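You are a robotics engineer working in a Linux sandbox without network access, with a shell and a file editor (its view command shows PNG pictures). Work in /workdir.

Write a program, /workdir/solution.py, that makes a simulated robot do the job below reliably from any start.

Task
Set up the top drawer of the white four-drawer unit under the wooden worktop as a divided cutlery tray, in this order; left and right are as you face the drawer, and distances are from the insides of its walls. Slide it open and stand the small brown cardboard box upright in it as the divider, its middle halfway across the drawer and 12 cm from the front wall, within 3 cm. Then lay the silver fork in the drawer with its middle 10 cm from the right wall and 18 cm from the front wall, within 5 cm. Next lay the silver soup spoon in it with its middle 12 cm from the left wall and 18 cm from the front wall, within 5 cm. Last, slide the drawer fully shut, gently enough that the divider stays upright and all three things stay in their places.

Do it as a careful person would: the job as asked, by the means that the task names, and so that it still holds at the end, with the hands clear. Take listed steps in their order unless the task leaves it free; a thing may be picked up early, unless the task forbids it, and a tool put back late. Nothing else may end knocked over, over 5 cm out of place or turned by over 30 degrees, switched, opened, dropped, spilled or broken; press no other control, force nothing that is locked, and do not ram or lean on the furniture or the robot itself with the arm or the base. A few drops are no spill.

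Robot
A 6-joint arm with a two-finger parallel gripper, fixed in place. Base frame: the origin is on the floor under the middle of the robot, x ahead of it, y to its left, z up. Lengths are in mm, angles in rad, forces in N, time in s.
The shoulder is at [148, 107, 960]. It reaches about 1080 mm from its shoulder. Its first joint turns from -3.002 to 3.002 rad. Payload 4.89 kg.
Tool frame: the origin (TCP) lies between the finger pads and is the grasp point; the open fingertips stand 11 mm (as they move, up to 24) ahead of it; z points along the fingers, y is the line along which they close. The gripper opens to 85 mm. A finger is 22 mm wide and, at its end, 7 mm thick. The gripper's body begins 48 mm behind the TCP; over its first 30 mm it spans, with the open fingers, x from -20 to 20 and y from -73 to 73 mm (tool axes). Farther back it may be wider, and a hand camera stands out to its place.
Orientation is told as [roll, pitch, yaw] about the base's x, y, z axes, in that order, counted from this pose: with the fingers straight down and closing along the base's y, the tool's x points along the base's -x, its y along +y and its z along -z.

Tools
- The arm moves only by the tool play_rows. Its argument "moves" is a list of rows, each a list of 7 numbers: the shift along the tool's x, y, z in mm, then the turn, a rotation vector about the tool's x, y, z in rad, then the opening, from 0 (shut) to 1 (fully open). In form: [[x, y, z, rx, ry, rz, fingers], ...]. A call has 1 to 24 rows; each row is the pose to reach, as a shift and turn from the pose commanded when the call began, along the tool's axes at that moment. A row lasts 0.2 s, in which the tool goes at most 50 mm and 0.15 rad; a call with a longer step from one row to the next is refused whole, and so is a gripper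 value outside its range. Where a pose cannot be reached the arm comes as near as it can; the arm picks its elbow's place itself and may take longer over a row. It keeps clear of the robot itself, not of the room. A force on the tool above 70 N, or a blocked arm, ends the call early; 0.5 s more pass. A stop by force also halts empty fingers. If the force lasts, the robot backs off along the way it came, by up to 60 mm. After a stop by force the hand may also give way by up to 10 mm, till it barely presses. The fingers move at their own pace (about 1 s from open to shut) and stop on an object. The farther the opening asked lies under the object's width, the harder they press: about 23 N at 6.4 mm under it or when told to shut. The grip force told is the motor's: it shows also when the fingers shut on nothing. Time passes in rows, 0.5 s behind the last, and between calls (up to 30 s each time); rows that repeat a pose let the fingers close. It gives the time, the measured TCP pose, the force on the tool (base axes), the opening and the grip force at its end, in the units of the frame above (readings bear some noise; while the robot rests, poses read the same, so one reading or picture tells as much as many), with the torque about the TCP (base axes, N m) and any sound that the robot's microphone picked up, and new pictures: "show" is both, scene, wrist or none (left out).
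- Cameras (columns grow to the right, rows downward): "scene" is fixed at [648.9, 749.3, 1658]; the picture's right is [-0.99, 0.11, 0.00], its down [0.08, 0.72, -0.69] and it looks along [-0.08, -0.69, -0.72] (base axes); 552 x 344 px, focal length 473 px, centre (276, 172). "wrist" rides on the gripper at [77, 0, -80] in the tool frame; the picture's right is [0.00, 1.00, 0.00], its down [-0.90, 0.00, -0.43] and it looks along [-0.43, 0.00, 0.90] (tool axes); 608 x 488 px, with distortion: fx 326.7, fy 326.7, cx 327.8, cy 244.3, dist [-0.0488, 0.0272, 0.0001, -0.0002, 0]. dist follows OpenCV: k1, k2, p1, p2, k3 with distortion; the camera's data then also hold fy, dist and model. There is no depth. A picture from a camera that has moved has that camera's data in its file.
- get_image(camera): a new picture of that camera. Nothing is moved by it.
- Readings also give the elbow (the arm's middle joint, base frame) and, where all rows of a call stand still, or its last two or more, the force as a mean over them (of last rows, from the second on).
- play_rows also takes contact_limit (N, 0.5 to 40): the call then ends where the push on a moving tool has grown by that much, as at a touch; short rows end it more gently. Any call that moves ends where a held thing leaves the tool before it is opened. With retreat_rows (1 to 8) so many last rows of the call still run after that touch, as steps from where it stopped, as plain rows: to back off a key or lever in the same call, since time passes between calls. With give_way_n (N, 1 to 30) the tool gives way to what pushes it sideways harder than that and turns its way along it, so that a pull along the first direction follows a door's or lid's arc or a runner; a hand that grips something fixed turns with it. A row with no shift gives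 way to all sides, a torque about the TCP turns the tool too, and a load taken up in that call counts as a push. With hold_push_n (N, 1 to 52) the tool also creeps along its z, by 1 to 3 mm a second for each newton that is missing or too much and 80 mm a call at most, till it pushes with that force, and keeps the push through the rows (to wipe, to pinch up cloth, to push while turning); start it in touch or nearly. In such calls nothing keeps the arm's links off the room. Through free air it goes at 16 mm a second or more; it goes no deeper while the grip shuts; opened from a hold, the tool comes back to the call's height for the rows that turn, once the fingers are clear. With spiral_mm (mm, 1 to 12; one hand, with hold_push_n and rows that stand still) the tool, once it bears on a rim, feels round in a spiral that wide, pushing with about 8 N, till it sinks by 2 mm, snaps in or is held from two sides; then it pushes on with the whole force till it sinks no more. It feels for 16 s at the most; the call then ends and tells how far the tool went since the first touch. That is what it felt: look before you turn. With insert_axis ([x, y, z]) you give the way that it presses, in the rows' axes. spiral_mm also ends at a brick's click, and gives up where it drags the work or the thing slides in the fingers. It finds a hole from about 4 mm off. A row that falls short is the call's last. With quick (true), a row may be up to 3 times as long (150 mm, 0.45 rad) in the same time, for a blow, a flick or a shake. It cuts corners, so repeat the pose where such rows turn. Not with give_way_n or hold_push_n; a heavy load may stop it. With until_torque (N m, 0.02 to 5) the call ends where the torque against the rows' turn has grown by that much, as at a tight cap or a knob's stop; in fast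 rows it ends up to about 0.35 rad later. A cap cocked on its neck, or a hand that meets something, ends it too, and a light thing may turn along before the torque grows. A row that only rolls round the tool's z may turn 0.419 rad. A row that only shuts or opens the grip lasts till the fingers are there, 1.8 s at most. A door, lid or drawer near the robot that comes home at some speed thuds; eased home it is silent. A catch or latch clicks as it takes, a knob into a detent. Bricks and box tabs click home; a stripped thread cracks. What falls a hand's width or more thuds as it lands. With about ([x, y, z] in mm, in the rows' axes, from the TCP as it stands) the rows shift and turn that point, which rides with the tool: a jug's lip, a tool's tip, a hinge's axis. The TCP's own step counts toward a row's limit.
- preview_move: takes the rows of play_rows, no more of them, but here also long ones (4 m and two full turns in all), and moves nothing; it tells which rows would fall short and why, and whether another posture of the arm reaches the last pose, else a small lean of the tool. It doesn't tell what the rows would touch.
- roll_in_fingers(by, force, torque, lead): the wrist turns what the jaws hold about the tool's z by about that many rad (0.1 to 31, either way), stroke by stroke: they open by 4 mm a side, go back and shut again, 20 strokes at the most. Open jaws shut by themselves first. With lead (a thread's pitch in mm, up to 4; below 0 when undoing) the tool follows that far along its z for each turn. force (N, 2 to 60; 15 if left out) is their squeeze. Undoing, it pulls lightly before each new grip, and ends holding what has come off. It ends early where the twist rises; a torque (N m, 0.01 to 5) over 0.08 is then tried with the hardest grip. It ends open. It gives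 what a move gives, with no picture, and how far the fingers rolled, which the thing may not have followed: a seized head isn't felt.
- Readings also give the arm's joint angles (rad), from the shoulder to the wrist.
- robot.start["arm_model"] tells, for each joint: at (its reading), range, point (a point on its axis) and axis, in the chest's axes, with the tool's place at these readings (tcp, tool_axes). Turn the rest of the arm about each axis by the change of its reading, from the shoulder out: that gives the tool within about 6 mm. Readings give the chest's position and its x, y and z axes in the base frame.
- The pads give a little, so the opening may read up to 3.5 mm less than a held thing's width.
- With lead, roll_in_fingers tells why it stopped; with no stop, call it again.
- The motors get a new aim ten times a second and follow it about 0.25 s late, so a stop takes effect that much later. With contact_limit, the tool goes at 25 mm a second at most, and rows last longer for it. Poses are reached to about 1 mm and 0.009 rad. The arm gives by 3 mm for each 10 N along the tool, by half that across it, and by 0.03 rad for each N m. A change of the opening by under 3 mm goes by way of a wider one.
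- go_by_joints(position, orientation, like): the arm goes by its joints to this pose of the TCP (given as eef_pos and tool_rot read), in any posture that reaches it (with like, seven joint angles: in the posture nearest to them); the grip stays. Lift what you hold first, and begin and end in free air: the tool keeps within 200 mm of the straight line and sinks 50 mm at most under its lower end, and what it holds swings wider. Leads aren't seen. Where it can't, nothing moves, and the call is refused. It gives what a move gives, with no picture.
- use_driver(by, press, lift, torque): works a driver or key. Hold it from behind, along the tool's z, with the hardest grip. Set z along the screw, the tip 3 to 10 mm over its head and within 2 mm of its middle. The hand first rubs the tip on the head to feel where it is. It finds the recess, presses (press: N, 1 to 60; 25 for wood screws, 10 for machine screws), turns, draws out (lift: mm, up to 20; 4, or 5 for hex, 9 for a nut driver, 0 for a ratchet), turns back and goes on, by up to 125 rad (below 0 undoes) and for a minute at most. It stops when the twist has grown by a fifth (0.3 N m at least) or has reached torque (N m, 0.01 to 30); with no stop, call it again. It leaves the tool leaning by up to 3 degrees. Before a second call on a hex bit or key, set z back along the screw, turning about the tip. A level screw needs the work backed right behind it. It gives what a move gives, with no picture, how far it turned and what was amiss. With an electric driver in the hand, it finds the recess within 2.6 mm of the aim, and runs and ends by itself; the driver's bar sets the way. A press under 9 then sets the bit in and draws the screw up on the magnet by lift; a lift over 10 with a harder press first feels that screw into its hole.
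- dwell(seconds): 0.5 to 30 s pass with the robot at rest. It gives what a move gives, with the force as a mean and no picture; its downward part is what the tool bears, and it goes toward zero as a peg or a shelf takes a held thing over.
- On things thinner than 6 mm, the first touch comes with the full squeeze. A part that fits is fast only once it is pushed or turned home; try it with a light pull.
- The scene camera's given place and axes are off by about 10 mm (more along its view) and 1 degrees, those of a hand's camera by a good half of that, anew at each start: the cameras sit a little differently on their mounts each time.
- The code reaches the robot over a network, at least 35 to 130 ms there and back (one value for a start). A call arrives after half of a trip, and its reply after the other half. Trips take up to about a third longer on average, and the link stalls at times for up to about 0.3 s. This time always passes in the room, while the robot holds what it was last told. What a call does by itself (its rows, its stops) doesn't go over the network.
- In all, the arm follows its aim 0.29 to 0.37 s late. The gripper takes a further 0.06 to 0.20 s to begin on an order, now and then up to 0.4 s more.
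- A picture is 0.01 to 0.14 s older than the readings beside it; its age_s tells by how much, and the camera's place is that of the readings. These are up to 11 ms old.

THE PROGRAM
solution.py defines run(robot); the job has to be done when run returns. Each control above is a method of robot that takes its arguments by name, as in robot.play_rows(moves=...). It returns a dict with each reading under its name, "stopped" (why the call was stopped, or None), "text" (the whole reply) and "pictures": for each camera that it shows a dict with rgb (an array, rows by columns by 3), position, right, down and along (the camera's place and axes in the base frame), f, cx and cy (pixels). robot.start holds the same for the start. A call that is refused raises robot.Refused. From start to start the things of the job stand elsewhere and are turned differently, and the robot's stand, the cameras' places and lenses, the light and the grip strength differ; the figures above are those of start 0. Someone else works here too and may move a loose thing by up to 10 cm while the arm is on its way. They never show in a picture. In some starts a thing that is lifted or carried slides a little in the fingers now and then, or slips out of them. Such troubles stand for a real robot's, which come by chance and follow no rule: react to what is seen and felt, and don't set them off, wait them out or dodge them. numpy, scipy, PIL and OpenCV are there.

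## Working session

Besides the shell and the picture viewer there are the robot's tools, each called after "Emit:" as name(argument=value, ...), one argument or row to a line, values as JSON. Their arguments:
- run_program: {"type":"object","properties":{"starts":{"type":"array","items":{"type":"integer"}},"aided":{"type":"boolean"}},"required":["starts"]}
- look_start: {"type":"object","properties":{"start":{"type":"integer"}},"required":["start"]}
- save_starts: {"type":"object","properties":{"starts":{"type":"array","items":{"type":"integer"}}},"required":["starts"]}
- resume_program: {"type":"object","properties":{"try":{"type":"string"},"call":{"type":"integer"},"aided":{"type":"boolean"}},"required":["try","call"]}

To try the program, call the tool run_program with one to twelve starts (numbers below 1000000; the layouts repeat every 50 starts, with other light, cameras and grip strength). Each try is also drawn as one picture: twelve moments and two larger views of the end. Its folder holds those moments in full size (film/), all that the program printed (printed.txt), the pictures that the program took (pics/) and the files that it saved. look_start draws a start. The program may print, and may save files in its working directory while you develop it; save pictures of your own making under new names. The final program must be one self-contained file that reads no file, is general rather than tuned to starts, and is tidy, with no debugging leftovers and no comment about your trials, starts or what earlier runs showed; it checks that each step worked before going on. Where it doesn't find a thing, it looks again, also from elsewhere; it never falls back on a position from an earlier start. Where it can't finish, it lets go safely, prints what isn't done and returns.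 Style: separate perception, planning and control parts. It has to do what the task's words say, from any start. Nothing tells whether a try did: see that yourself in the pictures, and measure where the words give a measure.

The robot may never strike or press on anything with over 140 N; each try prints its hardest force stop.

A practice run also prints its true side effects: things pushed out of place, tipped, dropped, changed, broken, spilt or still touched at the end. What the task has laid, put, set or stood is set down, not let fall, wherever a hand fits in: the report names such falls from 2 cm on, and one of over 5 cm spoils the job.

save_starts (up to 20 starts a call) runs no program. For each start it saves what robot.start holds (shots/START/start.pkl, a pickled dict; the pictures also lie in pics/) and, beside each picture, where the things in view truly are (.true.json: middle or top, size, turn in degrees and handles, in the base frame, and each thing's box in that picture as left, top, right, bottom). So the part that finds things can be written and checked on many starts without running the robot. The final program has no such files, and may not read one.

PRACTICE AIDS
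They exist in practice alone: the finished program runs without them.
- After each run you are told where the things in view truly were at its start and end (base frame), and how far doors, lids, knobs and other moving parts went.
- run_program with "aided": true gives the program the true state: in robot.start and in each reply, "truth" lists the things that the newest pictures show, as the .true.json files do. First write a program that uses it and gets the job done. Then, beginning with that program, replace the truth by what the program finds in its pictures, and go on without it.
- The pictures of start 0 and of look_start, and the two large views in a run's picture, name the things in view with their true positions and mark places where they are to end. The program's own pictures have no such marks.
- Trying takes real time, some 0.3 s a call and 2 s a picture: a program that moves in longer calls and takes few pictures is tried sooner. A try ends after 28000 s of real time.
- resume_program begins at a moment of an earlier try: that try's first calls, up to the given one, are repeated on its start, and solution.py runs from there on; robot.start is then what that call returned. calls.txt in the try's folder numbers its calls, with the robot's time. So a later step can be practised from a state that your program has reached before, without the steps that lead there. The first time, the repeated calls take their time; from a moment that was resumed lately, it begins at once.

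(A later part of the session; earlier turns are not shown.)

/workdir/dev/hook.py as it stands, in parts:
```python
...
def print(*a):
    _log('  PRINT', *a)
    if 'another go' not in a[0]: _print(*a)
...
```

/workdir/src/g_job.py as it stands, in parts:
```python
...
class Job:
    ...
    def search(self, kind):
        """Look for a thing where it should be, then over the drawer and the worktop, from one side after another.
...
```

Emit:
run_program(
  starts=[336,337,338,339,340,341,342,343,344,345,346,347],
  aided=true,
)

```text
start 336: the program ran to its end; ended at 279 s after 130 calls; force stops 0; side effects: none; picture: runs/033_start336/film.png
truly, at the start (base frame, mm): top drawer middle [1047.0, -9.0, 778.0], slid to 0.0 (shut 0.0, open 475.0); stock cube box middle [892.0, -69.0, 946.0], turned -90.0 degrees; fork middle [977.0, -53.0, 921.0], turned -101.0 degrees; soup spoon middle [879.0, -324.0, 920.0], turned -67.0 degrees
truly, at the end (base frame, mm): top drawer middle [1047.0, -9.0, 778.0], slid to 0.0 (shut 0.0, open 475.0)
truly, parts that move: top drawer slides from 0 (shut) to 475 (open) mm: 0 at the start, 0 to 367.1 on the way, 0 at the end; kettle switch turns from 0 (shut) to 14 (open) degrees: 0 at the start, 0 to 0 on the way, 0 at the end; second drawer slides from 0 (shut) to 475 (open) mm: 0 at the start, 0 to 0 on the way, 0 at the end; third drawer slides from 0 (shut) to 475 (open) mm: 0 at the start, 0 to 0 on the way, 0 at the end
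The cutlery tray is set up and the drawer is shut.

start 337: the program ran to its end; ended at 262 s after 123 calls; force stops 0; side effects: none; picture: runs/033_start337/film.png
truly, at the start (base frame, mm): top drawer middle [1017.0, -111.0, 778.0], slid to 0.0 (shut 0.0, open 475.0); stock cube box middle [768.0, -122.0, 946.0], turned -135.0 degrees; fork middle [891.0, -23.0, 921.0], turned -149.0 degrees; soup spoon middle [786.0, -329.0, 919.0], turned -88.0 degrees
truly, at the end (base frame, mm): top drawer middle [1017.0, -111.0, 778.0], slid to 0.0 (shut 0.0, open 475.0)
truly, parts that move: top drawer slides from 0 (shut) to 475 (open) mm: 0 at the start, 0 to 370 on the way, 0 at the end; kettle switch turns from 0 (shut) to 14 (open) degrees: 0 at the start, 0 to 0 on the way, 0 at the end; second drawer slides from 0 (shut) to 475 (open) mm: 0 at the start, 0 to 0 on the way, 0 at the end; third drawer slides from 0 (shut) to 475 (open) mm: 0 at the start, 0 to 0 on the way, 0 at the end
The cutlery tray is set up and the drawer is shut.

start 338: the program ran to its end; ended at 253 s after 122 calls; force stops 0; side effects: none; picture: runs/033_start338/film.png
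truly, at the start (base frame, mm): top drawer middle [947.0, 191.0, 778.0], slid to 0.0 (shut 0.0, open 475.0); stock cube box middle [789.0, -8.0, 946.0], turned -90.0 degrees; fork middle [877.0, 190.0, 921.0], turned -65.0 degrees; soup spoon middle [913.0, -90.0, 919.0], turned -2.0 degrees
truly, at the end (base frame, mm): top drawer middle [947.0, 191.0, 778.0], slid to 0.0 (shut 0.0, open 475.0)
truly, parts that move: top drawer slides from 0 (shut) to 475 (open) mm: 0 at the start, 0 to 369.3 on the way, 0 at the end; kettle switch turns from 0 (shut) to 14 (open) degrees: 0 at the start, 0 to 0 on the way, 0 at the end; kettle lid turns from 0 (shut) to 82 (open) degrees: -0 at the start, -0 to -0 on the way, -0 at the end; second drawer slides from 0 (shut) to 475 (open) mm: 0 at the start, 0 to 0 on the way, 0 at the end; third drawer slides from 0 (shut) to 475 (open) mm: 0 at the start, 0 to 0 on the way, 0 at the end
The cutlery tray is set up and the drawer is shut.

start 339: the program ran to its end; ended at 377 s after 181 calls; force stops 0; side effects: none; picture: runs/033_start339/film.png
truly, at the start (base frame, mm): top drawer middle [875.0, -393.0, 778.0], slid to 0.0 (shut 0.0, open 475.0); stock cube box middle [685.0, -462.0, 946.0], turned -135.0 degrees; fork middle [782.0, -383.0, 921.0], turned 151.0 degrees; soup spoon middle [781.0, -570.0, 919.0], turned -9.0 degrees
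truly, at the end (base frame, mm): top drawer middle [875.0, -393.0, 778.0], slid to 0.0 (shut 0.0, open 475.0)
truly, parts that move: top drawer slides from 0 (shut) to 475 (open) mm: 0 at the start, 0 to 367.8 on the way, 0 at the end; kettle switch turns from 0 (shut) to 14 (open) degrees: 0 at the start, 0 to 0 on the way, 0 at the end; kettle lid turns from 0 (shut) to 82 (open) degrees: -0 at the start, -0 to -0 on the way, -0 at the end; second drawer slides from 0 (shut) to 475 (open) mm: 0 at the start, 0 to 0 on the way, 0 at the end; third drawer slides from 0 (shut) to 475 (open) mm: 0 at the start, 0 to 0 on the way, 0 at the end
The cutlery tray is set up and the drawer is shut.

start 340: the program ran to its end; ended at 355 s after 164 calls; force stops 0; side effects: none; picture: runs/033_start340/film.png
truly, at the start (base frame, mm): top drawer middle [875.0, -393.0, 778.0], slid to 0.0 (shut 0.0, open 475.0); stock cube box middle [681.0, -469.0, 946.0], turned -135.0 degrees; fork middle [734.0, -311.0, 921.0], turned -36.0 degrees; soup spoon middle [852.0, -595.0, 919.0], turned 32.0 degrees
truly, at the end (base frame, mm): top drawer middle [875.0, -393.0, 778.0], slid to -0.0 (shut 0.0, open 475.0)
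truly, parts that move: top drawer slides from 0 (shut) to 475 (open) mm: 0 at the start, 0 to 370.4 on the way, -0 at the end; kettle switch turns from 0 (shut) to 14 (open) degrees: 0 at the start, 0 to 0 on the way, 0 at the end; kettle lid turns from 0 (shut) to 82 (open) degrees: -0 at the start, -0 to -0 on the way, -0 at the end; second drawer slides from 0 (shut) to 475 (open) mm: 0 at the start, 0 to 0 on the way, 0 at the end; third drawer slides from 0 (shut) to 475 (open) mm: 0 at the start, 0 to 0 on the way, 0 at the end
The cutlery tray is set up and the drawer is shut.

start 341: the program ran to its end; ended at 721 s after 365 calls; force stops 0; side effects: none; picture: runs/033_start341/film.png
truly, at the start (base frame, mm): top drawer middle [875.0, -535.0, 778.0], slid to 0.0 (shut 0.0, open 475.0); stock cube box middle [643.0, -556.0, 946.0], turned -135.0 degrees; fork middle [725.0, -447.0, 921.0], turned 140.0 degrees; soup spoon middle [683.0, -659.0, 919.0], turned -154.0 degrees
truly, at the end (base frame, mm): top drawer middle [875.0, -535.0, 778.0], slid to -0.0 (shut 0.0, open 475.0)
truly, parts that move: top drawer slides from 0 (shut) to 475 (open) mm: 0 at the start, 0 to 369.3 on the way, -0 at the end; kettle switch turns from 0 (shut) to 14 (open) degrees: 0 at the start, 0 to 0 on the way, 0 at the end; second drawer slides from 0 (shut) to 475 (open) mm: 0 at the start, 0 to 0 on the way, 0 at the end; third drawer slides from 0 (shut) to 475 (open) mm: 0 at the start, 0 to 0 on the way, 0 at the end
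The cutlery tray is set up and the drawer is shut.

start 342: the program ran to its end; ended at 230 s after 107 calls; force stops 0; side effects: none; picture: runs/033_start342/film.png
truly, at the start (base frame, mm): top drawer middle [606.0, 875.0, 778.0], slid to 0.0 (shut 0.0, open 475.0); stock cube box middle [599.0, 622.0, 946.0], turned -45.0 degrees; fork middle [489.0, 730.0, 921.0], turned 9.0 degrees; soup spoon middle [815.0, 653.0, 919.0], turned 95.0 degrees
truly, at the end (base frame, mm): top drawer middle [606.0, 875.0, 778.0], slid to -0.0 (shut 0.0, open 475.0)
truly, parts that move: top drawer slides from 0 (shut) to 475 (open) mm: 0 at the start, 0 to 369.5 on the way, -0 at the end; kettle switch turns from 0 (shut) to 14 (open) degrees: 0 at the start, 0 to 0 on the way, 0 at the end; kettle lid turns from 0 (shut) to 82 (open) degrees: -0 at the start, -0 to -0 on the way, -0 at the end; second drawer slides from 0 (shut) to 475 (open) mm: 0 at the start, 0 to 0 on the way, 0 at the end; third drawer slides from 0 (shut) to 475 (open) mm: 0 at the start, 0 to 0 on the way, 0 at the end; tap spout turns from 0 (shut) to 60 (open) degrees: 0 at the start, 0 to 0 on the way, 0 at the end
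The cutlery tray is set up and the drawer is shut.

start 343: the program ran to its end; ended at 288 s after 131 calls; force stops 0; side effects: none; picture: runs/033_start343/film.png
truly, at the start (base frame, mm): top drawer middle [947.0, 491.0, 778.0], slid to 0.0 (shut 0.0, open 475.0); stock cube box middle [780.0, 280.0, 946.0], turned -90.0 degrees; fork middle [741.0, 443.0, 921.0], turned -118.0 degrees; soup spoon middle [1073.0, 256.0, 919.0], turned 86.0 degrees
truly, at the end (base frame, mm): top drawer middle [947.0, 491.0, 778.0], slid to -0.0 (shut 0.0, open 475.0)
truly, parts that move: top drawer slides from 0 (shut) to 475 (open) mm: 0 at the start, 0 to 370.3 on the way, -0 at the end; kettle switch turns from 0 (shut) to 14 (open) degrees: 0 at the start, 0 to 0 on the way, 0 at the end; second drawer slides from 0 (shut) to 475 (open) mm: 0 at the start, 0 to 0 on the way, 0 at the end; third drawer slides from 0 (shut) to 475 (open) mm: 0 at the start, 0 to 0 on the way, 0 at the end; tap spout turns from 0 (shut) to 60 (open) degrees: 0 at the start, 0 to 0 on the way, 0 at the end
The cutlery tray is set up and the drawer is shut.

start 344: the program ran to its end; ended at 223 s after 105 calls; force stops 0; side effects: none; picture: runs/033_start344/film.png
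truly, at the start (base frame, mm): top drawer middle [875.0, -464.0, 778.0], slid to 0.0 (shut 0.0, open 475.0); stock cube box middle [703.0, -498.0, 946.0], turned -135.0 degrees; fork middle [645.0, -402.0, 921.0], turned 56.0 degrees; soup spoon middle [764.0, -593.0, 919.0], turned -148.0 degrees
truly, at the end (base frame, mm): top drawer middle [875.0, -464.0, 778.0], slid to -0.0 (shut 0.0, open 475.0)
truly, parts that move: top drawer slides from 0 (shut) to 475 (open) mm: 0 at the start, 0 to 368.4 on the way, -0 at the end; kettle switch turns from 0 (shut) to 14 (open) degrees: 0 at the start, 0 to 0 on the way, 0 at the end; kettle lid turns from 0 (shut) to 82 (open) degrees: -0 at the start, -0 to -0 on the way, -0 at the end; second drawer slides from 0 (shut) to 475 (open) mm: 0 at the start, 0 to 0 on the way, 0 at the end; third drawer slides from 0 (shut) to 475 (open) mm: 0 at the start, 0 to 0 on the way, 0 at the end
The cutlery tray is set up and the drawer is shut.

start 345: the program ran to its end; ended at 324 s after 162 calls; force stops 0; side effects: none; picture: runs/033_start345/film.png
truly, at the start (base frame, mm): top drawer middle [805.0, -464.0, 778.0], slid to 0.0 (shut 0.0, open 475.0); stock cube box middle [606.0, -542.0, 946.0], turned -135.0 degrees; fork middle [641.0, -441.0, 921.0], turned -38.0 degrees; soup spoon middle [720.0, -659.0, 919.0], turned -104.0 degrees
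truly, at the end (base frame, mm): top drawer middle [805.0, -464.0, 778.0], slid to 0.0 (shut 0.0, open 475.0)
truly, parts that move: top drawer slides from 0 (shut) to 475 (open) mm: 0 at the start, 0 to 362.4 on the way, 0 at the end; kettle switch turns from 0 (shut) to 14 (open) degrees: 0 at the start, 0 to 0 on the way, 0 at the end; kettle lid turns from 0 (shut) to 82 (open) degrees: -0 at the start, -0 to -0 on the way, -0 at the end; second drawer slides from 0 (shut) to 475 (open) mm: 0 at the start, 0 to 0 on the way, 0 at the end; third drawer slides from 0 (shut) to 475 (open) mm: 0 at the start, 0 to 0 on the way, 0 at the end
The cutlery tray is set up and the drawer is shut.

start 346: the program ran to its end; ended at 226 s after 104 calls; force stops 0; side effects: none; picture: runs/033_start346/film.png
truly, at the start (base frame, mm): top drawer middle [534.0, 876.0, 778.0], slid to 0.0 (shut 0.0, open 475.0); stock cube box middle [563.0, 683.0, 946.0], turned -45.0 degrees; fork middle [484.0, 810.0, 921.0], turned -93.0 degrees; soup spoon middle [663.0, 755.0, 919.0], turned -103.0 degrees
truly, at the end (base frame, mm): top drawer middle [534.0, 876.0, 778.0], slid to -0.0 (shut 0.0, open 475.0)
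truly, parts that move: top drawer slides from 0 (shut) to 475 (open) mm: 0 at the start, 0 to 369.3 on the way, -0 at the end; kettle switch turns from 0 (shut) to 14 (open) degrees: 0 at the start, 0 to 0 on the way, 0 at the end; kettle lid turns from 0 (shut) to 82 (open) degrees: -0 at the start, -0 to -0 on the way, -0 at the end; second drawer slides from 0 (shut) to 475 (open) mm: 0 at the start, 0 to 0 on the way, 0 at the end; third drawer slides from 0 (shut) to 475 (open) mm: 0 at the start, 0 to 0 on the way, 0 at the end
The cutlery tray is set up and the drawer is shut.

start 347: the program ran to its end; ended at 239 s after 116 calls; force stops 0; side effects: none; picture: runs/033_start347/film.png
truly, at the start (base frame, mm): top drawer middle [734.0, -676.0, 778.0], slid to 0.0 (shut 0.0, open 475.0); stock cube box middle [544.0, -658.0, 946.0], turned -135.0 degrees; fork middle [645.0, -602.0, 921.0], turned -58.0 degrees; soup spoon middle [609.0, -752.0, 919.0], turned 0.0 degrees
truly, at the end (base frame, mm): top drawer middle [734.0, -676.0, 778.0], slid to 0.0 (shut 0.0, open 475.0); second drawer middle [734.0, -676.0, 635.0], slid to 0.0 (shut 0.0, open 475.0)
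truly, parts that move: top drawer slides from 0 (shut) to 475 (open) mm: 0 at the start, 0 to 368.6 on the way, 0 at the end; kettle switch turns from 0 (shut) to 14 (open) degrees: 0 at the start, 0 to 0 on the way, 0 at the end; kettle lid turns from 0 (shut) to 82 (open) degrees: -0 at the start, -0 to -0 on the way, -0 at the end; second drawer slides from 0 (shut) to 475 (open) mm: 0 at the start, 0 to 0 on the way, 0 at the end; third drawer slides from 0 (shut) to 475 (open) mm: 0 at the start, 0 to 0 on the way, 0 at the end
The cutlery tray is set up and the drawer is shut.
```

```bash
cd /workdir; python dev/sum.py 033
```

```text
033_336 [1.4,-3.0,0.0]0.36 sh21 cpu31 ! b0 f20s24 s10 | b(1,0,795,t0) f(1,-0,770,t0) s(-2,1,769,t0) | e4
033_337 [1.0,0.1,0.0]0.17 sh24 cpu40 b0 f0 ! f0 s0 | b(1,0,795,t0) f(-0,0,770,t0) s(1,-2,769,t4) | e4
033_338 [0.4,-1.4,0.0]0.13 sh20 cpu29 b0 f0 s0 | b(1,-0,795,t0) f(3,1,770,t0) s(-1,1,769,t0) | e4
033_339 [0.6,-0.1,0.0]0.1 sh33 cpu60 b0 f0 s20 ! s0 ! s0 ! s0 ! s0 ! s0 | b(-1,1,795,t0) f(-5,-0,770,t0) s(-3,1,769,t4) | e7
033_340 [0.7,-1.1,0.0]0.16 sh30 cpu58 b0 f0 ! f0 s30s48 ! s0 ! s10 ! s10 | b(1,0,795,t0) f(-0,0,770,t0) s(-1,2,769,t17) | e6 f@24:12mm,0d,t0/0 b@25:10mm,1d,t0/0
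033_341 [1.4,-0.4,0.0]0.05 sh85 cpu202 b0 f0 ! f0 ! f0 ! f0 ! f0 ! f30 ! f30s12 f10 ! f0 ! f10 s20s12 | b(-2,0,795,t0) f(-5,5,768,t99) s(-3,5,769,t13) | e5 s@30:13mm,0d,t0/0 f@32:69mm,176d,t99/0 f@39:75mm,171d,t99/0 f@42:33mm,1d,t99/0
033_342 [0.7,-1.0,0.0]-0.1 sh19 cpu33 b0 f0 s30s24 | b(-4,-1,795,t0) f(-3,1,770,t0) s(-2,-0,769,t0) | e4
033_343 [1.0,-1.4,0.0]0.17 sh24 cpu44 b0 f0 s49s36 s0 | b(2,-0,795,t0) f(-0,-0,770,t0) s(1,-0,769,t13) | e4
033_344 [-0.1,0.6,0.0]0.1 sh19 cpu32 b0 f0 s30s12 | b(3,0,795,t0) f(1,-0,770,t0) s(2,-2,769,t17) | e4
033_345 [0.8,-0.1,0.0]0.07 sh31 cpu52 b0 f0 ! f0 s30 | b(-0,0,795,t0) f(-1,0,770,t0) s(-1,-0,769,t0) | e5
033_346 [0.4,-1.8,0.0]0.03 sh19 cpu33 b0 f20 s30 | b(1,1,795,t0) f(-1,0,770,t0) s(-1,1,769,t0) | e5
033_347 [0.5,0.7,0.0]-0.09 sh19 cpu33 b0 f0 s30 | b(1,0,795,t0) f(-0,-0,770,t0) s(-1,0,769,t0) | e5
```

```bash
cd /workdir; cat > dev/goes.py <<'E'
import glob,re,sys
# one line per pick attempt: grip widths, outcome, true pose after
for d in sys.argv[1:]:
    L=open('/workdir/runs/'+d+'/log.txt').read().split('\n'); print(d)
    P=[i for i,l in enumerate(L) if l.startswith(('  PLAN','  DRAG'))]
    for l in L[:P[0] if P else None]:
        if 'PRINT' in l: print('  ',l[8:120])
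    for j,e in zip(P,P[1:]+[len(L)]):
        seq=[];k=L[j].split()[1];why='';t=None;n=0
        for x in L[j:e]:
            m=re.search(r'>(\w+) \d+ .*pos \[[^,]*,[^,]*, ([\d.]+)\].* w ([\d.]+) ff ([\d.]+)',x)
            if m and float(m[4])>3 and 'drawer>slide' not in x: seq.append(f"{m[1][0]}{float(m[2]):.0f}w{m[3]}"+('f%.0f'%float(m[4]))*(float(m[4])<15))
            if 'another go' in x: why=x.split('go: ')[1].replace('a move was cut short (stopped in ','')[:30]
            if ' shot ' in x and 'find>' in x:
                n+=1; t=re.search(r"\('"+{'spoon':'soup ','box':'stock'}.get(k,k)+r"', ([^)]*)\)",x) or t
        print(' ',L[j].split()[0][0]+k[0],*L[j].split()[2:5],'|',' '.join(seq),why,'->',t and re.sub(r'\.\d|[][,]','',t[1]),f'looks{n}')
E
python dev/goes.py 033_start336 033_start339 033_start340 033_start341
```

```text
033_start336
   The drawer needs another go: the fingers didn't get hold of it.
  Pb lean0 roll0 skew0 | t957w23.7 c1001w23.7 t1000w23.7 s882w23.7 s816w23.7 s807w23.7  -> -180 0 795 180 0 looks1
  Pf lean20 roll0 skew24 | t938w7.8 c981w7.8 t982w7.8 s866w7.8 s794w7.8 s787w7.8  -> -120 -123 770 180 0 looks1
  Ps lean10 roll0 skew0 | t936w7.2 c980w7.2 t983w7.2 s864w7.2 s795w7.2 s785w7.2  -> -122 103 769 0 0 looks1
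033_start339
  Pb lean0 roll0 skew0 | t957w23.5 c1000w23.5 t1001w23.5 s880w23.5 s816w23.5 s806w23.5  -> -180 1 795 0 0 looks1
  Pf lean0 roll0 skew0 | t935w8.1 c979w8.1 t981w8.1 s862w8.1 s794w8.1 s785w8.1  -> -124 -123 770 180 0 looks1
  Ps lean20 roll0 skew0 | t937w7.3 c983w7.3 t983w7.3 t982w7.3 s944w0.1 it isn't properly in the finge -> -141 112 769 -7 17 looks1
  Ps lean0 roll0 skew0 |  it is no longer where it was. -> -141 112 769 -7 17 looks1
  Ps lean0 roll0 skew0 | t784w8.0 c898w0.1 row 14: the held thing left th -> -160 113 769 -1 17 looks2
  Ps lean0 roll0 skew0 |  it is no longer where it was. -> -160 113 769 -1 17 looks2
  Ps lean0 roll0 skew0 | t784w7.2 c873w0.1 row 11: the held thing left th -> -181 120 769 -5 17 looks1
  Ps lean0 roll0 skew0 | t784w7.1 c980w7.1 t980w7.1 s861w7.1 s793w7.1 s784w7.1  -> -122 104 769 1 4 looks2
033_start340
  Pb lean0 roll0 skew0 | t956w23.7 c1000w23.7 t1003w23.7 s884w23.7 s816w23.7 s806w23.7  -> -181 0 795 0 0 looks1
  Pf lean0 roll0 skew0 |  it is no longer where it was. -> 144 22 921 13 0 looks1
  Pf lean0 roll0 skew0 | t936w7.5 c978w7.5 t980w7.5 s862w7.5 s794w7.5 s785w7.5  -> -122 -123 770 0 0 looks1
  Ps lean30 roll0 skew48 | t936w2.5 c981w2.5 t989w2.5 t981w0.2 it isn't properly in the finge -> -157 131 769 25 0 looks2
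  Ps lean0 roll0 skew0 |  it is no longer where it was. -> -157 131 769 25 0 looks1
  Ps lean10 roll0 skew0 | t786w8.1 c980w0.0 row 20: the held thing left th -> -160 130 769 22 17 looks2
  Ps lean10 roll0 skew0 | t786w7.1 c982w7.1 t980w7.1 s860w7.1 s795w7.1 s786w7.1  -> -123 104 769 2 17 looks2
033_start341
  Pb lean0 roll0 skew0 | t958w23.7 c1000w23.7 t1001w23.7 s884w23.7 s816w23.7 s807w23.7  -> -183 0 795 0 0 looks1
  Pf lean0 roll0 skew0 |  it is no longer where it was. -> 83 -105 921 -168 0 looks1
  Pf lean0 roll0 skew0 | t935w7.5 c980w0.1 it isn't properly in the finge -> 91 -104 921 -168 0 looks2
  Pf lean0 roll0 skew0 | t935w8.0 c979w8.0 t980w8.0 s863w8.0 s795w0.0 it isn't properly in the finge -> -123 -122 770 180 0 looks1
  Pf lean0 roll0 skew0 | t785w7.8 c979w7.8 t979w7.8 s867w0.0 it isn't properly in the finge -> -87 -124 770 -179 0 looks1
  Pf lean0 roll0 skew0 | t785w7.5 c920w0.0 row 17: the held thing left th -> -76 -102 768 -178 99 looks7
  Pf lean30 roll0 skew0 |  it is no longer where it was. -> -76 -102 768 -178 99 looks7
  Pf lean30 roll0 skew12 | t787w3.2 c938w3.2 c980w3.2 t983w3.2 s864w3.2 s796w3.2 s787w3.2  -> -197 -120 768 -174 99 looks2
  Pf lean10 roll0 skew0 |  it is no longer where it was. -> -197 -120 768 -174 99 looks1
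  Pf lean0 roll0 skew0 |  it is no longer where it was. -> -197 -120 768 -174 99 looks12
  Pf lean10 roll0 skew0 | t787w3.1 c982w3.1 t979w3.1 s860w3.1 s796w3.1 s786w3.1  -> -125 -118 768 -176 99 looks16
  Ps lean20 roll0 skew12 | t938w8.0 c981w8.0 t982w8.0 s865w8.0 s798w8.0 s787w8.0  -> -124 108 769 5 13 looks8
```

```bash
cd /workdir && wc -l src/*.py && cat build.sh
```

```text
  212 src/a_head.py
  148 src/b_view.py
   94 src/c_furniture.py
  285 src/d_things.py
  402 src/e_plan.py
   91 src/f_hand.py
  343 src/g_job.py
 1575 total
#!/bin/bash
# ./build.sh dev | drop | reopen | final
cd /workdir
cat src/[a-z]_*.py > solution.py
[ $1 = final ] || (cat dev/hook.py; echo "MODE = '$1'") >> solution.py
python -m py_compile solution.py && wc -l solution.py
```

```bash
cd /workdir && cat src/d_things.py
```

```text
# ----------------------------------------------------------------------------------------------------------------
# Perception: things
# ----------------------------------------------------------------------------------------------------------------

# What a patch may look like: brown card, a white label, steel or lettering, the bare surface.
BROWN, LABEL, MOTTLED, BARE = np.eye(4)

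# The white parts of the box's faces: the face's normal, the look, and the extent along the box's axes.
BOX_PRINT = [(-Y, LABEL, (-22, 22), (-12, 12), (17, 33)), (-Y, MOTTLED, (-29, 29), (-12, 12), (0, 14)),
             (-Y, MOTTLED, (-17, 17), (-12, 12), (-26, 0)), (UP, MOTTLED, (-15, 15), (-4, 11), (0, 36)),
             (Y, LABEL, (-37, 37), (-12, 12), (-36, 29)), (X, LABEL, (0, 44), (-12, 12), (-36, 29)),
             (-X, LABEL, (-44, 0), (-12, 12), (-36, 29))]

# How light the box's front and back are, in cells of 6 mm, row by row from the top.
BROAD_FACES = {-1: "0006666666000 0019888889100 0018888888100 0022222222200 0277777777720 0155555555510 "
                   "0000222220000 0004411144000 0002433342000 0000366630000 0000003333333",
               1: "0001333331000 5777777777775 6777777777776 6888888888886 6777777777776 6888899999996 "
                  "6999999999996 6999777779996 6999444449996 6999444449996 5888888888885"}

# The cutlery from the end of its handle to its tip: place along it, half its width, height over the surface.
PROFILES = {FORK: [(-97, 6, 1), (-40, 6, 6), (10, 4.3, 10), (40, 13, 6), (62, 12.5, 2), (97, 11, 19)],
            SPOON: [(-88, 6.5, 1), (-45, 6.5, 4), (22, 3.5, 18), (40, 4, 12), (47, 17, 13), (57, 23, 14),
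                    (72, 23, 14), (82, 17, 14), (89, 5, 14)]}


class Model:
    """How a thing looks, in its own axes: small patches, and pieces of outline between two faces."""

    def __init__(self, patches, outline, outline_width):
        self.places, self.normals, self.looks, self.areas = (np.float32(part) for part in zip(*patches))
        self.pieces, self.faces = np.split(np.swapaxes(outline, 0, 1), 2)
        self.outline_width = outline_width


def box_model():
    half, sides, patches, outline = np.array(BOX.size) / 2 - 1, [*np.eye(3), *-np.eye(3)], [], []
    for normal in sides:
        counts = np.where(normal, 1, np.ceil(half / 3.7)).astype(int)
        cell = np.where(normal, 1, 2 * half / counts)
        for index in np.ndindex(*counts):
            place = normal * half + (np.add(index, 0.5) - counts / 2) * cell
            looks = [look for face, look, *extent in BOX_PRINT
                     if face @ normal > 0 and Block.spanning(*extent).distance(place) == 0]
            patches.append((place, normal, (looks or [BROWN])[0], cell.prod()))
    for first, second in combinations(sides, 2):
        if first @ second == 0:
            along = np.cross(first, second) * (half - 2)
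            marks = (first + second) * half + np.linspace(-along, along, int(length(along) / 4) + 2)
            outline += [(start, end, first, second) for start, end in zip(marks, marks[1:])]
    return Model(patches, outline, 18)


def cutlery_model(kind):
    """A piece of cutlery, with the bare surface round it."""
    along, widths, heights = np.transpose(PROFILES[kind])

    def spot(x, side, beyond=0):
        return x, side * (np.interp(x, along, widths) + beyond), np.interp(x, along, heights) - kind.size[2] / 2

    patches, marks = [], np.linspace(along[0], along[-1], 22)
    for x in np.arange(along[0] - 10.5, along[-1] + 14, 7):
        width, look = 2 * spot(x, 1)[1], MOTTLED if along[0] < x < along[-1] else BARE
        count = int(np.ceil(width / 7))
        patches += [(spot(x, (2 * i + 1) / count - 1), UP, look, 7 * width / count) for i in range(count)]
        patches += [(spot(x, side, 6), UP, BARE, 49) for side in (1, -1)]
    round_it = [spot(x, 1) for x in marks] + [spot(x, -1) for x in marks[::-1]]
    return Model(patches, [(start, end, UP, UP * 0) for start, end in zip(round_it, round_it[1:] + round_it[:1])], 5)


MODELS = {BOX: box_model(), FORK: cutlery_model(FORK), SPOON: cutlery_model(SPOON)}


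def rest_poses(kind):
    """The orientations in which a thing may lie, leaving aside turns about the vertical."""
    fallen = [about(axis, angle) for axis in (X, Y) for angle in (np.pi / 2, -np.pi / 2)]
    return [np.eye(3)] + fallen * (kind is BOX)


def in_plain_sight(eye, points, pulled):
    """Which points, at the level of the worktop or the drawer's floor, lie on that surface and can be seen."""
    def crossing(height):
        share = (height - points[..., 2:]) / (eye[2] - points[..., 2:])
        return np.moveaxis(points + (eye - points) * share, -1, 0)[:2]

    x, y = points[..., 0], points[..., 1]
    if points[..., 2].min() > PANEL_TOP_Z:
        on_top = (x > WORKTOP_EDGE_X + 3) & (x < 500) & (y < WORKTOP_END_Y - 5) & ((x < SINK_X - 6) | (y > SINK_Y + 3))
        return on_top & ((x < KETTLE_X) | (y < KETTLE_Y)) & (eye[2] > WORKTOP_Z + 40)
    good = (x < 25) & (crossing(PANEL_TOP_Z)[0] > PANEL_X + PANEL_THICKNESS - pulled)
    for height in (WORKTOP_Z - WORKTOP_THICKNESS, min(WORKTOP_Z, eye[2])):
        good &= crossing(height)[0] < WORKTOP_EDGE_X - 3
    for (x, y), margin in ((x, y), 18), (crossing(RIM_Z), 3):
        good &= (x > FRONT_WALL_X + margin - pulled) & (np.abs(y) < INNER_WIDTH / 2 - margin)
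    return good


def median_of(values, usable, size):
    """The median of the usable cells round each cell of a map, for values between -2 and 2."""
    either_way = np.indices(usable.shape).sum(0) % 2 * 255
    coded = np.where(usable, np.clip(values * 64 + 128, 0, 255).round(), either_way).astype(np.uint8)
    return cv2.medianBlur(coded, size) / 64 - 2


def look_up(chart, cells):
    return cv2.remap(chart, cells, None, cv2.INTER_LINEAR)


class Chart:
    """A map of a level surface as a view shows it: how well each cell suits each look, and its sharp edges."""
    STEP = 2.0

    def __init__(self, view, level, pulled):
        self.eye, self.level = view.position, level
        self.points = grid((X, -450, 620), (Y, -620, 400), self.STEP) + level * UP
        rgb, seen = view.sample(self.points)
        ground = seen & in_plain_sight(self.eye, self.points, pulled)
        colour = np.log(rgb + 10)
        red, green, blue = np.moveaxis(colour - (np.median(colour[ground], 0) if ground.any() else 0), -1, 0)
        light, warm, reddish = (red + green + blue) / 3, red - blue, red - green
        shade = light - median_of(light, ground, 41)
        if level > PANEL_TOP_Z:
            card = np.minimum(ramp(reddish, -0.02, 0.04), ramp(2 * reddish - light, 0.35, 0.6))
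            odd = np.max([ramp(median_of(warm, ground, 61) - warm, 0.07, 0.22), ramp(-shade, 0.3, 0.6),
                          ramp(-light, 0.8, 1.1)], axis=0)
            mottled = odd * (1 - card) * ramp(red + blue - 2 * green, -0.6, -0.35)
            label = 2 * mottled - 1
        else:
            card, odd = ramp(reddish, 0.06, 0.16), ramp(np.abs(shade), 0.07, 0.25)
            label, mottled = 0.2 - 1.2 * card, np.maximum(odd, card)
        bare = (1 - odd) * (1 - card)
        looks = np.stack([card - 0.6 * bare - 0.3 * odd * (1 - card), label, mottled - bare, 0.3 - mottled], -1)
        slopes = sum((down * 1j + right) ** 2 for down, right in map(np.gradient, (light, warm)))
        edges = slopes / (np.abs(slopes) + 1e-6) * ramp(np.sqrt(np.abs(slopes)), 0.03, 0.12)
        self.ground = np.float32(ground)
        self.looks = np.float32(looks) * self.ground[..., None]
        self.edges = blur(np.dstack([edges.real, edges.imag]) * ground[..., None], 0.6)

    def cells_of(self, points):
        """Where the rays through these points meet the map, and how much larger areas there look on it."""
        rays = np.float32(points) - np.float32(self.eye)
        scale = np.float32(self.level - self.eye[2]) / np.minimum(rays[..., 2:], -20)
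        cells = (rays[..., 1::-1] * scale + np.float32(self.eye - self.points[0, 0])[1::-1]) / self.STEP
        return cells, scale[..., 0] ** 2

    def sight_lines(self, centres, axes):
        sight = self.eye - centres
        return np.float32(apply(inverse(axes), sight / np.maximum(sight[:, 2:], 20)))

    def match_patches(self, model, centres, axes, looks):
        """For a model's patches in a batch of poses: their cells, how well these suit, and how much they count."""
        cells, growth = self.cells_of(np.float32(centres[:, None]) + model.places @ np.float32(inverse(axes)))
        facing = np.maximum(self.sight_lines(centres, axes) @ model.normals.T, 0)
        return cells, np.einsum("nmc,mc->nm", look_up(looks, cells), model.looks), model.areas * growth * facing

    def match_outline(self, model, centres, axes):
        """The same for the pieces of its outline."""
        starts, ends = (self.cells_of(centres[:, None] + places @ inverse(axes))[0] for places in model.pieces)
        middles, runs, sight = (starts + ends) / 2, (ends - starts) @ [1, 1j], self.sight_lines(centres, axes)
        across = look_up(self.edges, middles) @ [1, 1j] * np.exp(-2j * np.angle(runs))
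        shown = (sight @ model.faces[0].T > 0) != (sight @ model.faces[1].T > 0)
        return middles, -across.real, np.abs(runs) * self.STEP * shown * model.outline_width

    def matches(self, kind, centres, axes):
        model, centres, axes = MODELS[kind], np.array(centres), np.array(axes)
        return self.match_patches(model, centres, axes, self.looks), self.match_outline(model, centres, axes)

    def scores(self, kind, centres, axes):
        return sum((suits * counts).sum(1) for _, suits, counts in self.matches(kind, centres, axes))

    def score(self, thing):
        return self.scores(thing.kind, [thing.centre], [thing.axes])[0]

    def judge(self, thing):
        """How well a thing's patches and its outline agree with the map, and what share of it is in sight."""
        fits = []
        for cells, suits, counts in self.matches(thing.kind, [thing.centre], [thing.axes]):
            in_sight = (look_up(self.ground, cells) * counts).sum()
            fits.append((suits * counts).sum() / max(in_sight, 1))
        return *fits, in_sight / counts.sum()

    def polish(self, thing, steps=(4, 4, 4, 3, 3, 2, 2, 2, 1, 1, 1, 0.5)):
        """The pose near a thing's that agrees best with the map."""
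        moves = np.r_[[np.zeros(3)], np.eye(3), -np.eye(3)]
        for step in steps:
            centres = thing.centre + (flat(moves) * step) @ about(UP, thing.bearing).T
            axes = about(UP, moves[:, 2] * step / thing.kind.size[0] * 2) @ thing.axes
            best = self.scores(thing.kind, centres, axes).argmax()
            thing = Thing(thing.kind, centres[best], axes[best])
        return thing

    def candidates(self, kind):
        """The poses in which a thing agrees best with the map."""
        look, reach, skip, turns = (BROWN, 12, 3, 24) if kind is BOX else (MOTTLED, 1.5, 2, 60)
        promise = (blur(np.maximum(self.looks @ look, 0), reach) * blur(length(self.edges), reach))[::skip, ::skip]
        best_cells = np.argsort(-promise, axis=None)[:min(700, (promise > 0.003).sum())]
        spots, looks, found = self.points[::skip, ::skip].reshape(-1, 3)[best_cells], blur(self.looks, skip / 2), []
        for pose in rest_poses(kind) if len(spots) else []:
            centres = spots + (self.eye - spots) * (np.abs(pose[2]) @ kind.size / 2) / (self.eye[2] - self.level)
            options = about(UP, np.arange(turns) * 2 * np.pi / turns) @ pose
            scores = np.array([np.prod(self.match_patches(MODELS[kind], centres, axes[None], looks)[1:], 0).sum(1)
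                               for axes in options])
            for _ in range(8):
                option, spot = np.unravel_index(scores.argmax(), scores.shape)
                found.append(self.polish(Thing(kind, centres[spot], options[option])))
                alike = length(options - options[option]).max(1) < 0.4
                scores[np.ix_(alike, length(centres - centres[spot]) < 15)] = -np.inf
        return found

    def blank(self, thing):
        """Take a thing that has been found off the map."""
        for block in thing.blocks(3):
            hull = cv2.convexHull(self.cells_of(block.corners())[0].round().astype(np.int32))
            for layer in (self.ground, self.looks, self.edges):
                cv2.fillConvexPoly(layer, hull, 0)


def mistakable(thing, others, chart, known):
    """Whether a piece of cutlery might as well be the other one, for all that is seen and known."""
    def near(other):
        return length(other.centre - thing.centre) < 110

    rivals = [other for other in others if {thing.kind, other.kind} == {FORK, SPOON} and near(other)
              and near(known.get(other.kind, other)) and abs(np.sin(other.bearing - thing.bearing)) < 0.2
              and abs((other.centre - thing.centre) @ thing.axes[:, 1]) < 8]
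    return any(chart.score(other) > 0.9 * chart.score(thing) for other in rivals)


def find_things(view, kitchen, half_hidden=None):
    """The things that a view clearly shows on the worktop or in the drawer; of one kind, a part may do."""
    found = {}
    for level in (WORKTOP_Z, FLOOR_Z):
        chart = Chart(view, level, kitchen.pulled)
        options = [thing for kind in KINDS for thing in chart.candidates(kind)]
        options += [chart.polish(thing) for thing in kitchen.things.values() if abs(thing.level - level) < 5]
        for thing in sorted(options, key=chart.score, reverse=True):
            patches, outline, in_sight = chart.judge(thing)
            if thing.kind not in found and outline > 0.46 and patches > (0.1 if thing.kind is BOX else 0.36):
                enough = 0.45 if thing.kind is half_hidden else 0.7
                if in_sight > enough and not mistakable(thing, options, chart, kitchen.things | found):
                    found[thing.kind] = thing
                if in_sight > 0.3:
                    chart.blank(thing)
    box, known = found.get(BOX), kitchen.things.get(BOX)
    if box:
        found[BOX] = which_way_up(view, box, known or replace(box, axes=about(UP, box.bearing)))
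    elif known and not known.sure and (box := which_way_up(view, known, known)).sure:
        found[BOX] = box
    return found


def print_fit(view, box):
    """How well the broad face that a box turns to the camera agrees with its print; 0 if it isn't in good sight."""
    along, normal, upward = box.axes.T
    facing = unit(view.position - box.centre) @ normal
    side = 1 if facing > 0 else -1
    face = grid((-upward, -37.5, 38), (-side * along, -43.5, 44), 1.5) + side * normal * BOX.size[1] / 2
    rgb, seen = view.sample(box.centre + face)
    if abs(facing) < 0.4 or seen.mean() < 0.95:
        return 0.0
    light = np.log(rgb[..., 2] + 10)
    pattern = cv2.resize(np.float32([list(map(int, row)) for row in BROAD_FACES[side].split()]), None, fx=4, fy=4)
    return cv2.matchTemplate(light - blur(light, 9), pattern - blur(pattern, 9), cv2.TM_CCOEFF_NORMED).max()


def which_way_up(view, box, known):
    """A box whose place has been seen, turned the right way: as it was known to lie, or else as its print tells."""
    twins = box.twins()
    alike = min(twins, key=lambda twin: length(twin.axes - known.axes).max())
    if known.sure and length(alike.axes - known.axes).max() < 0.3 and length(alike.centre - known.centre) < 20:
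        return alike
    fits = [print_fit(view, twin) for twin in twins]
    second, best = np.argsort(fits)[-2:]
    return replace(twins[best], sure=True) if fits[best] > max(0.55, fits[second] + 0.15) else replace(box, sure=False)


def has_moved(view, thing, kitchen):
    """Whether a close view, which may show only part of a thing, shows that it isn't where it was."""
    chart = Chart(view, thing.level, kitchen.pulled)
    if chart.judge(thing)[2] < 0.4:
        return False
    slid = [replace(thing, centre=thing.centre + shift * thing.lengthwise) for shift in (0, -25, 25, -50, 50)]
    seen = max(map(chart.polish, slid), key=chart.score)
    return sum(chart.judge(seen)[:2]) < 0.55 or seen.gap_to(thing) > 11
```

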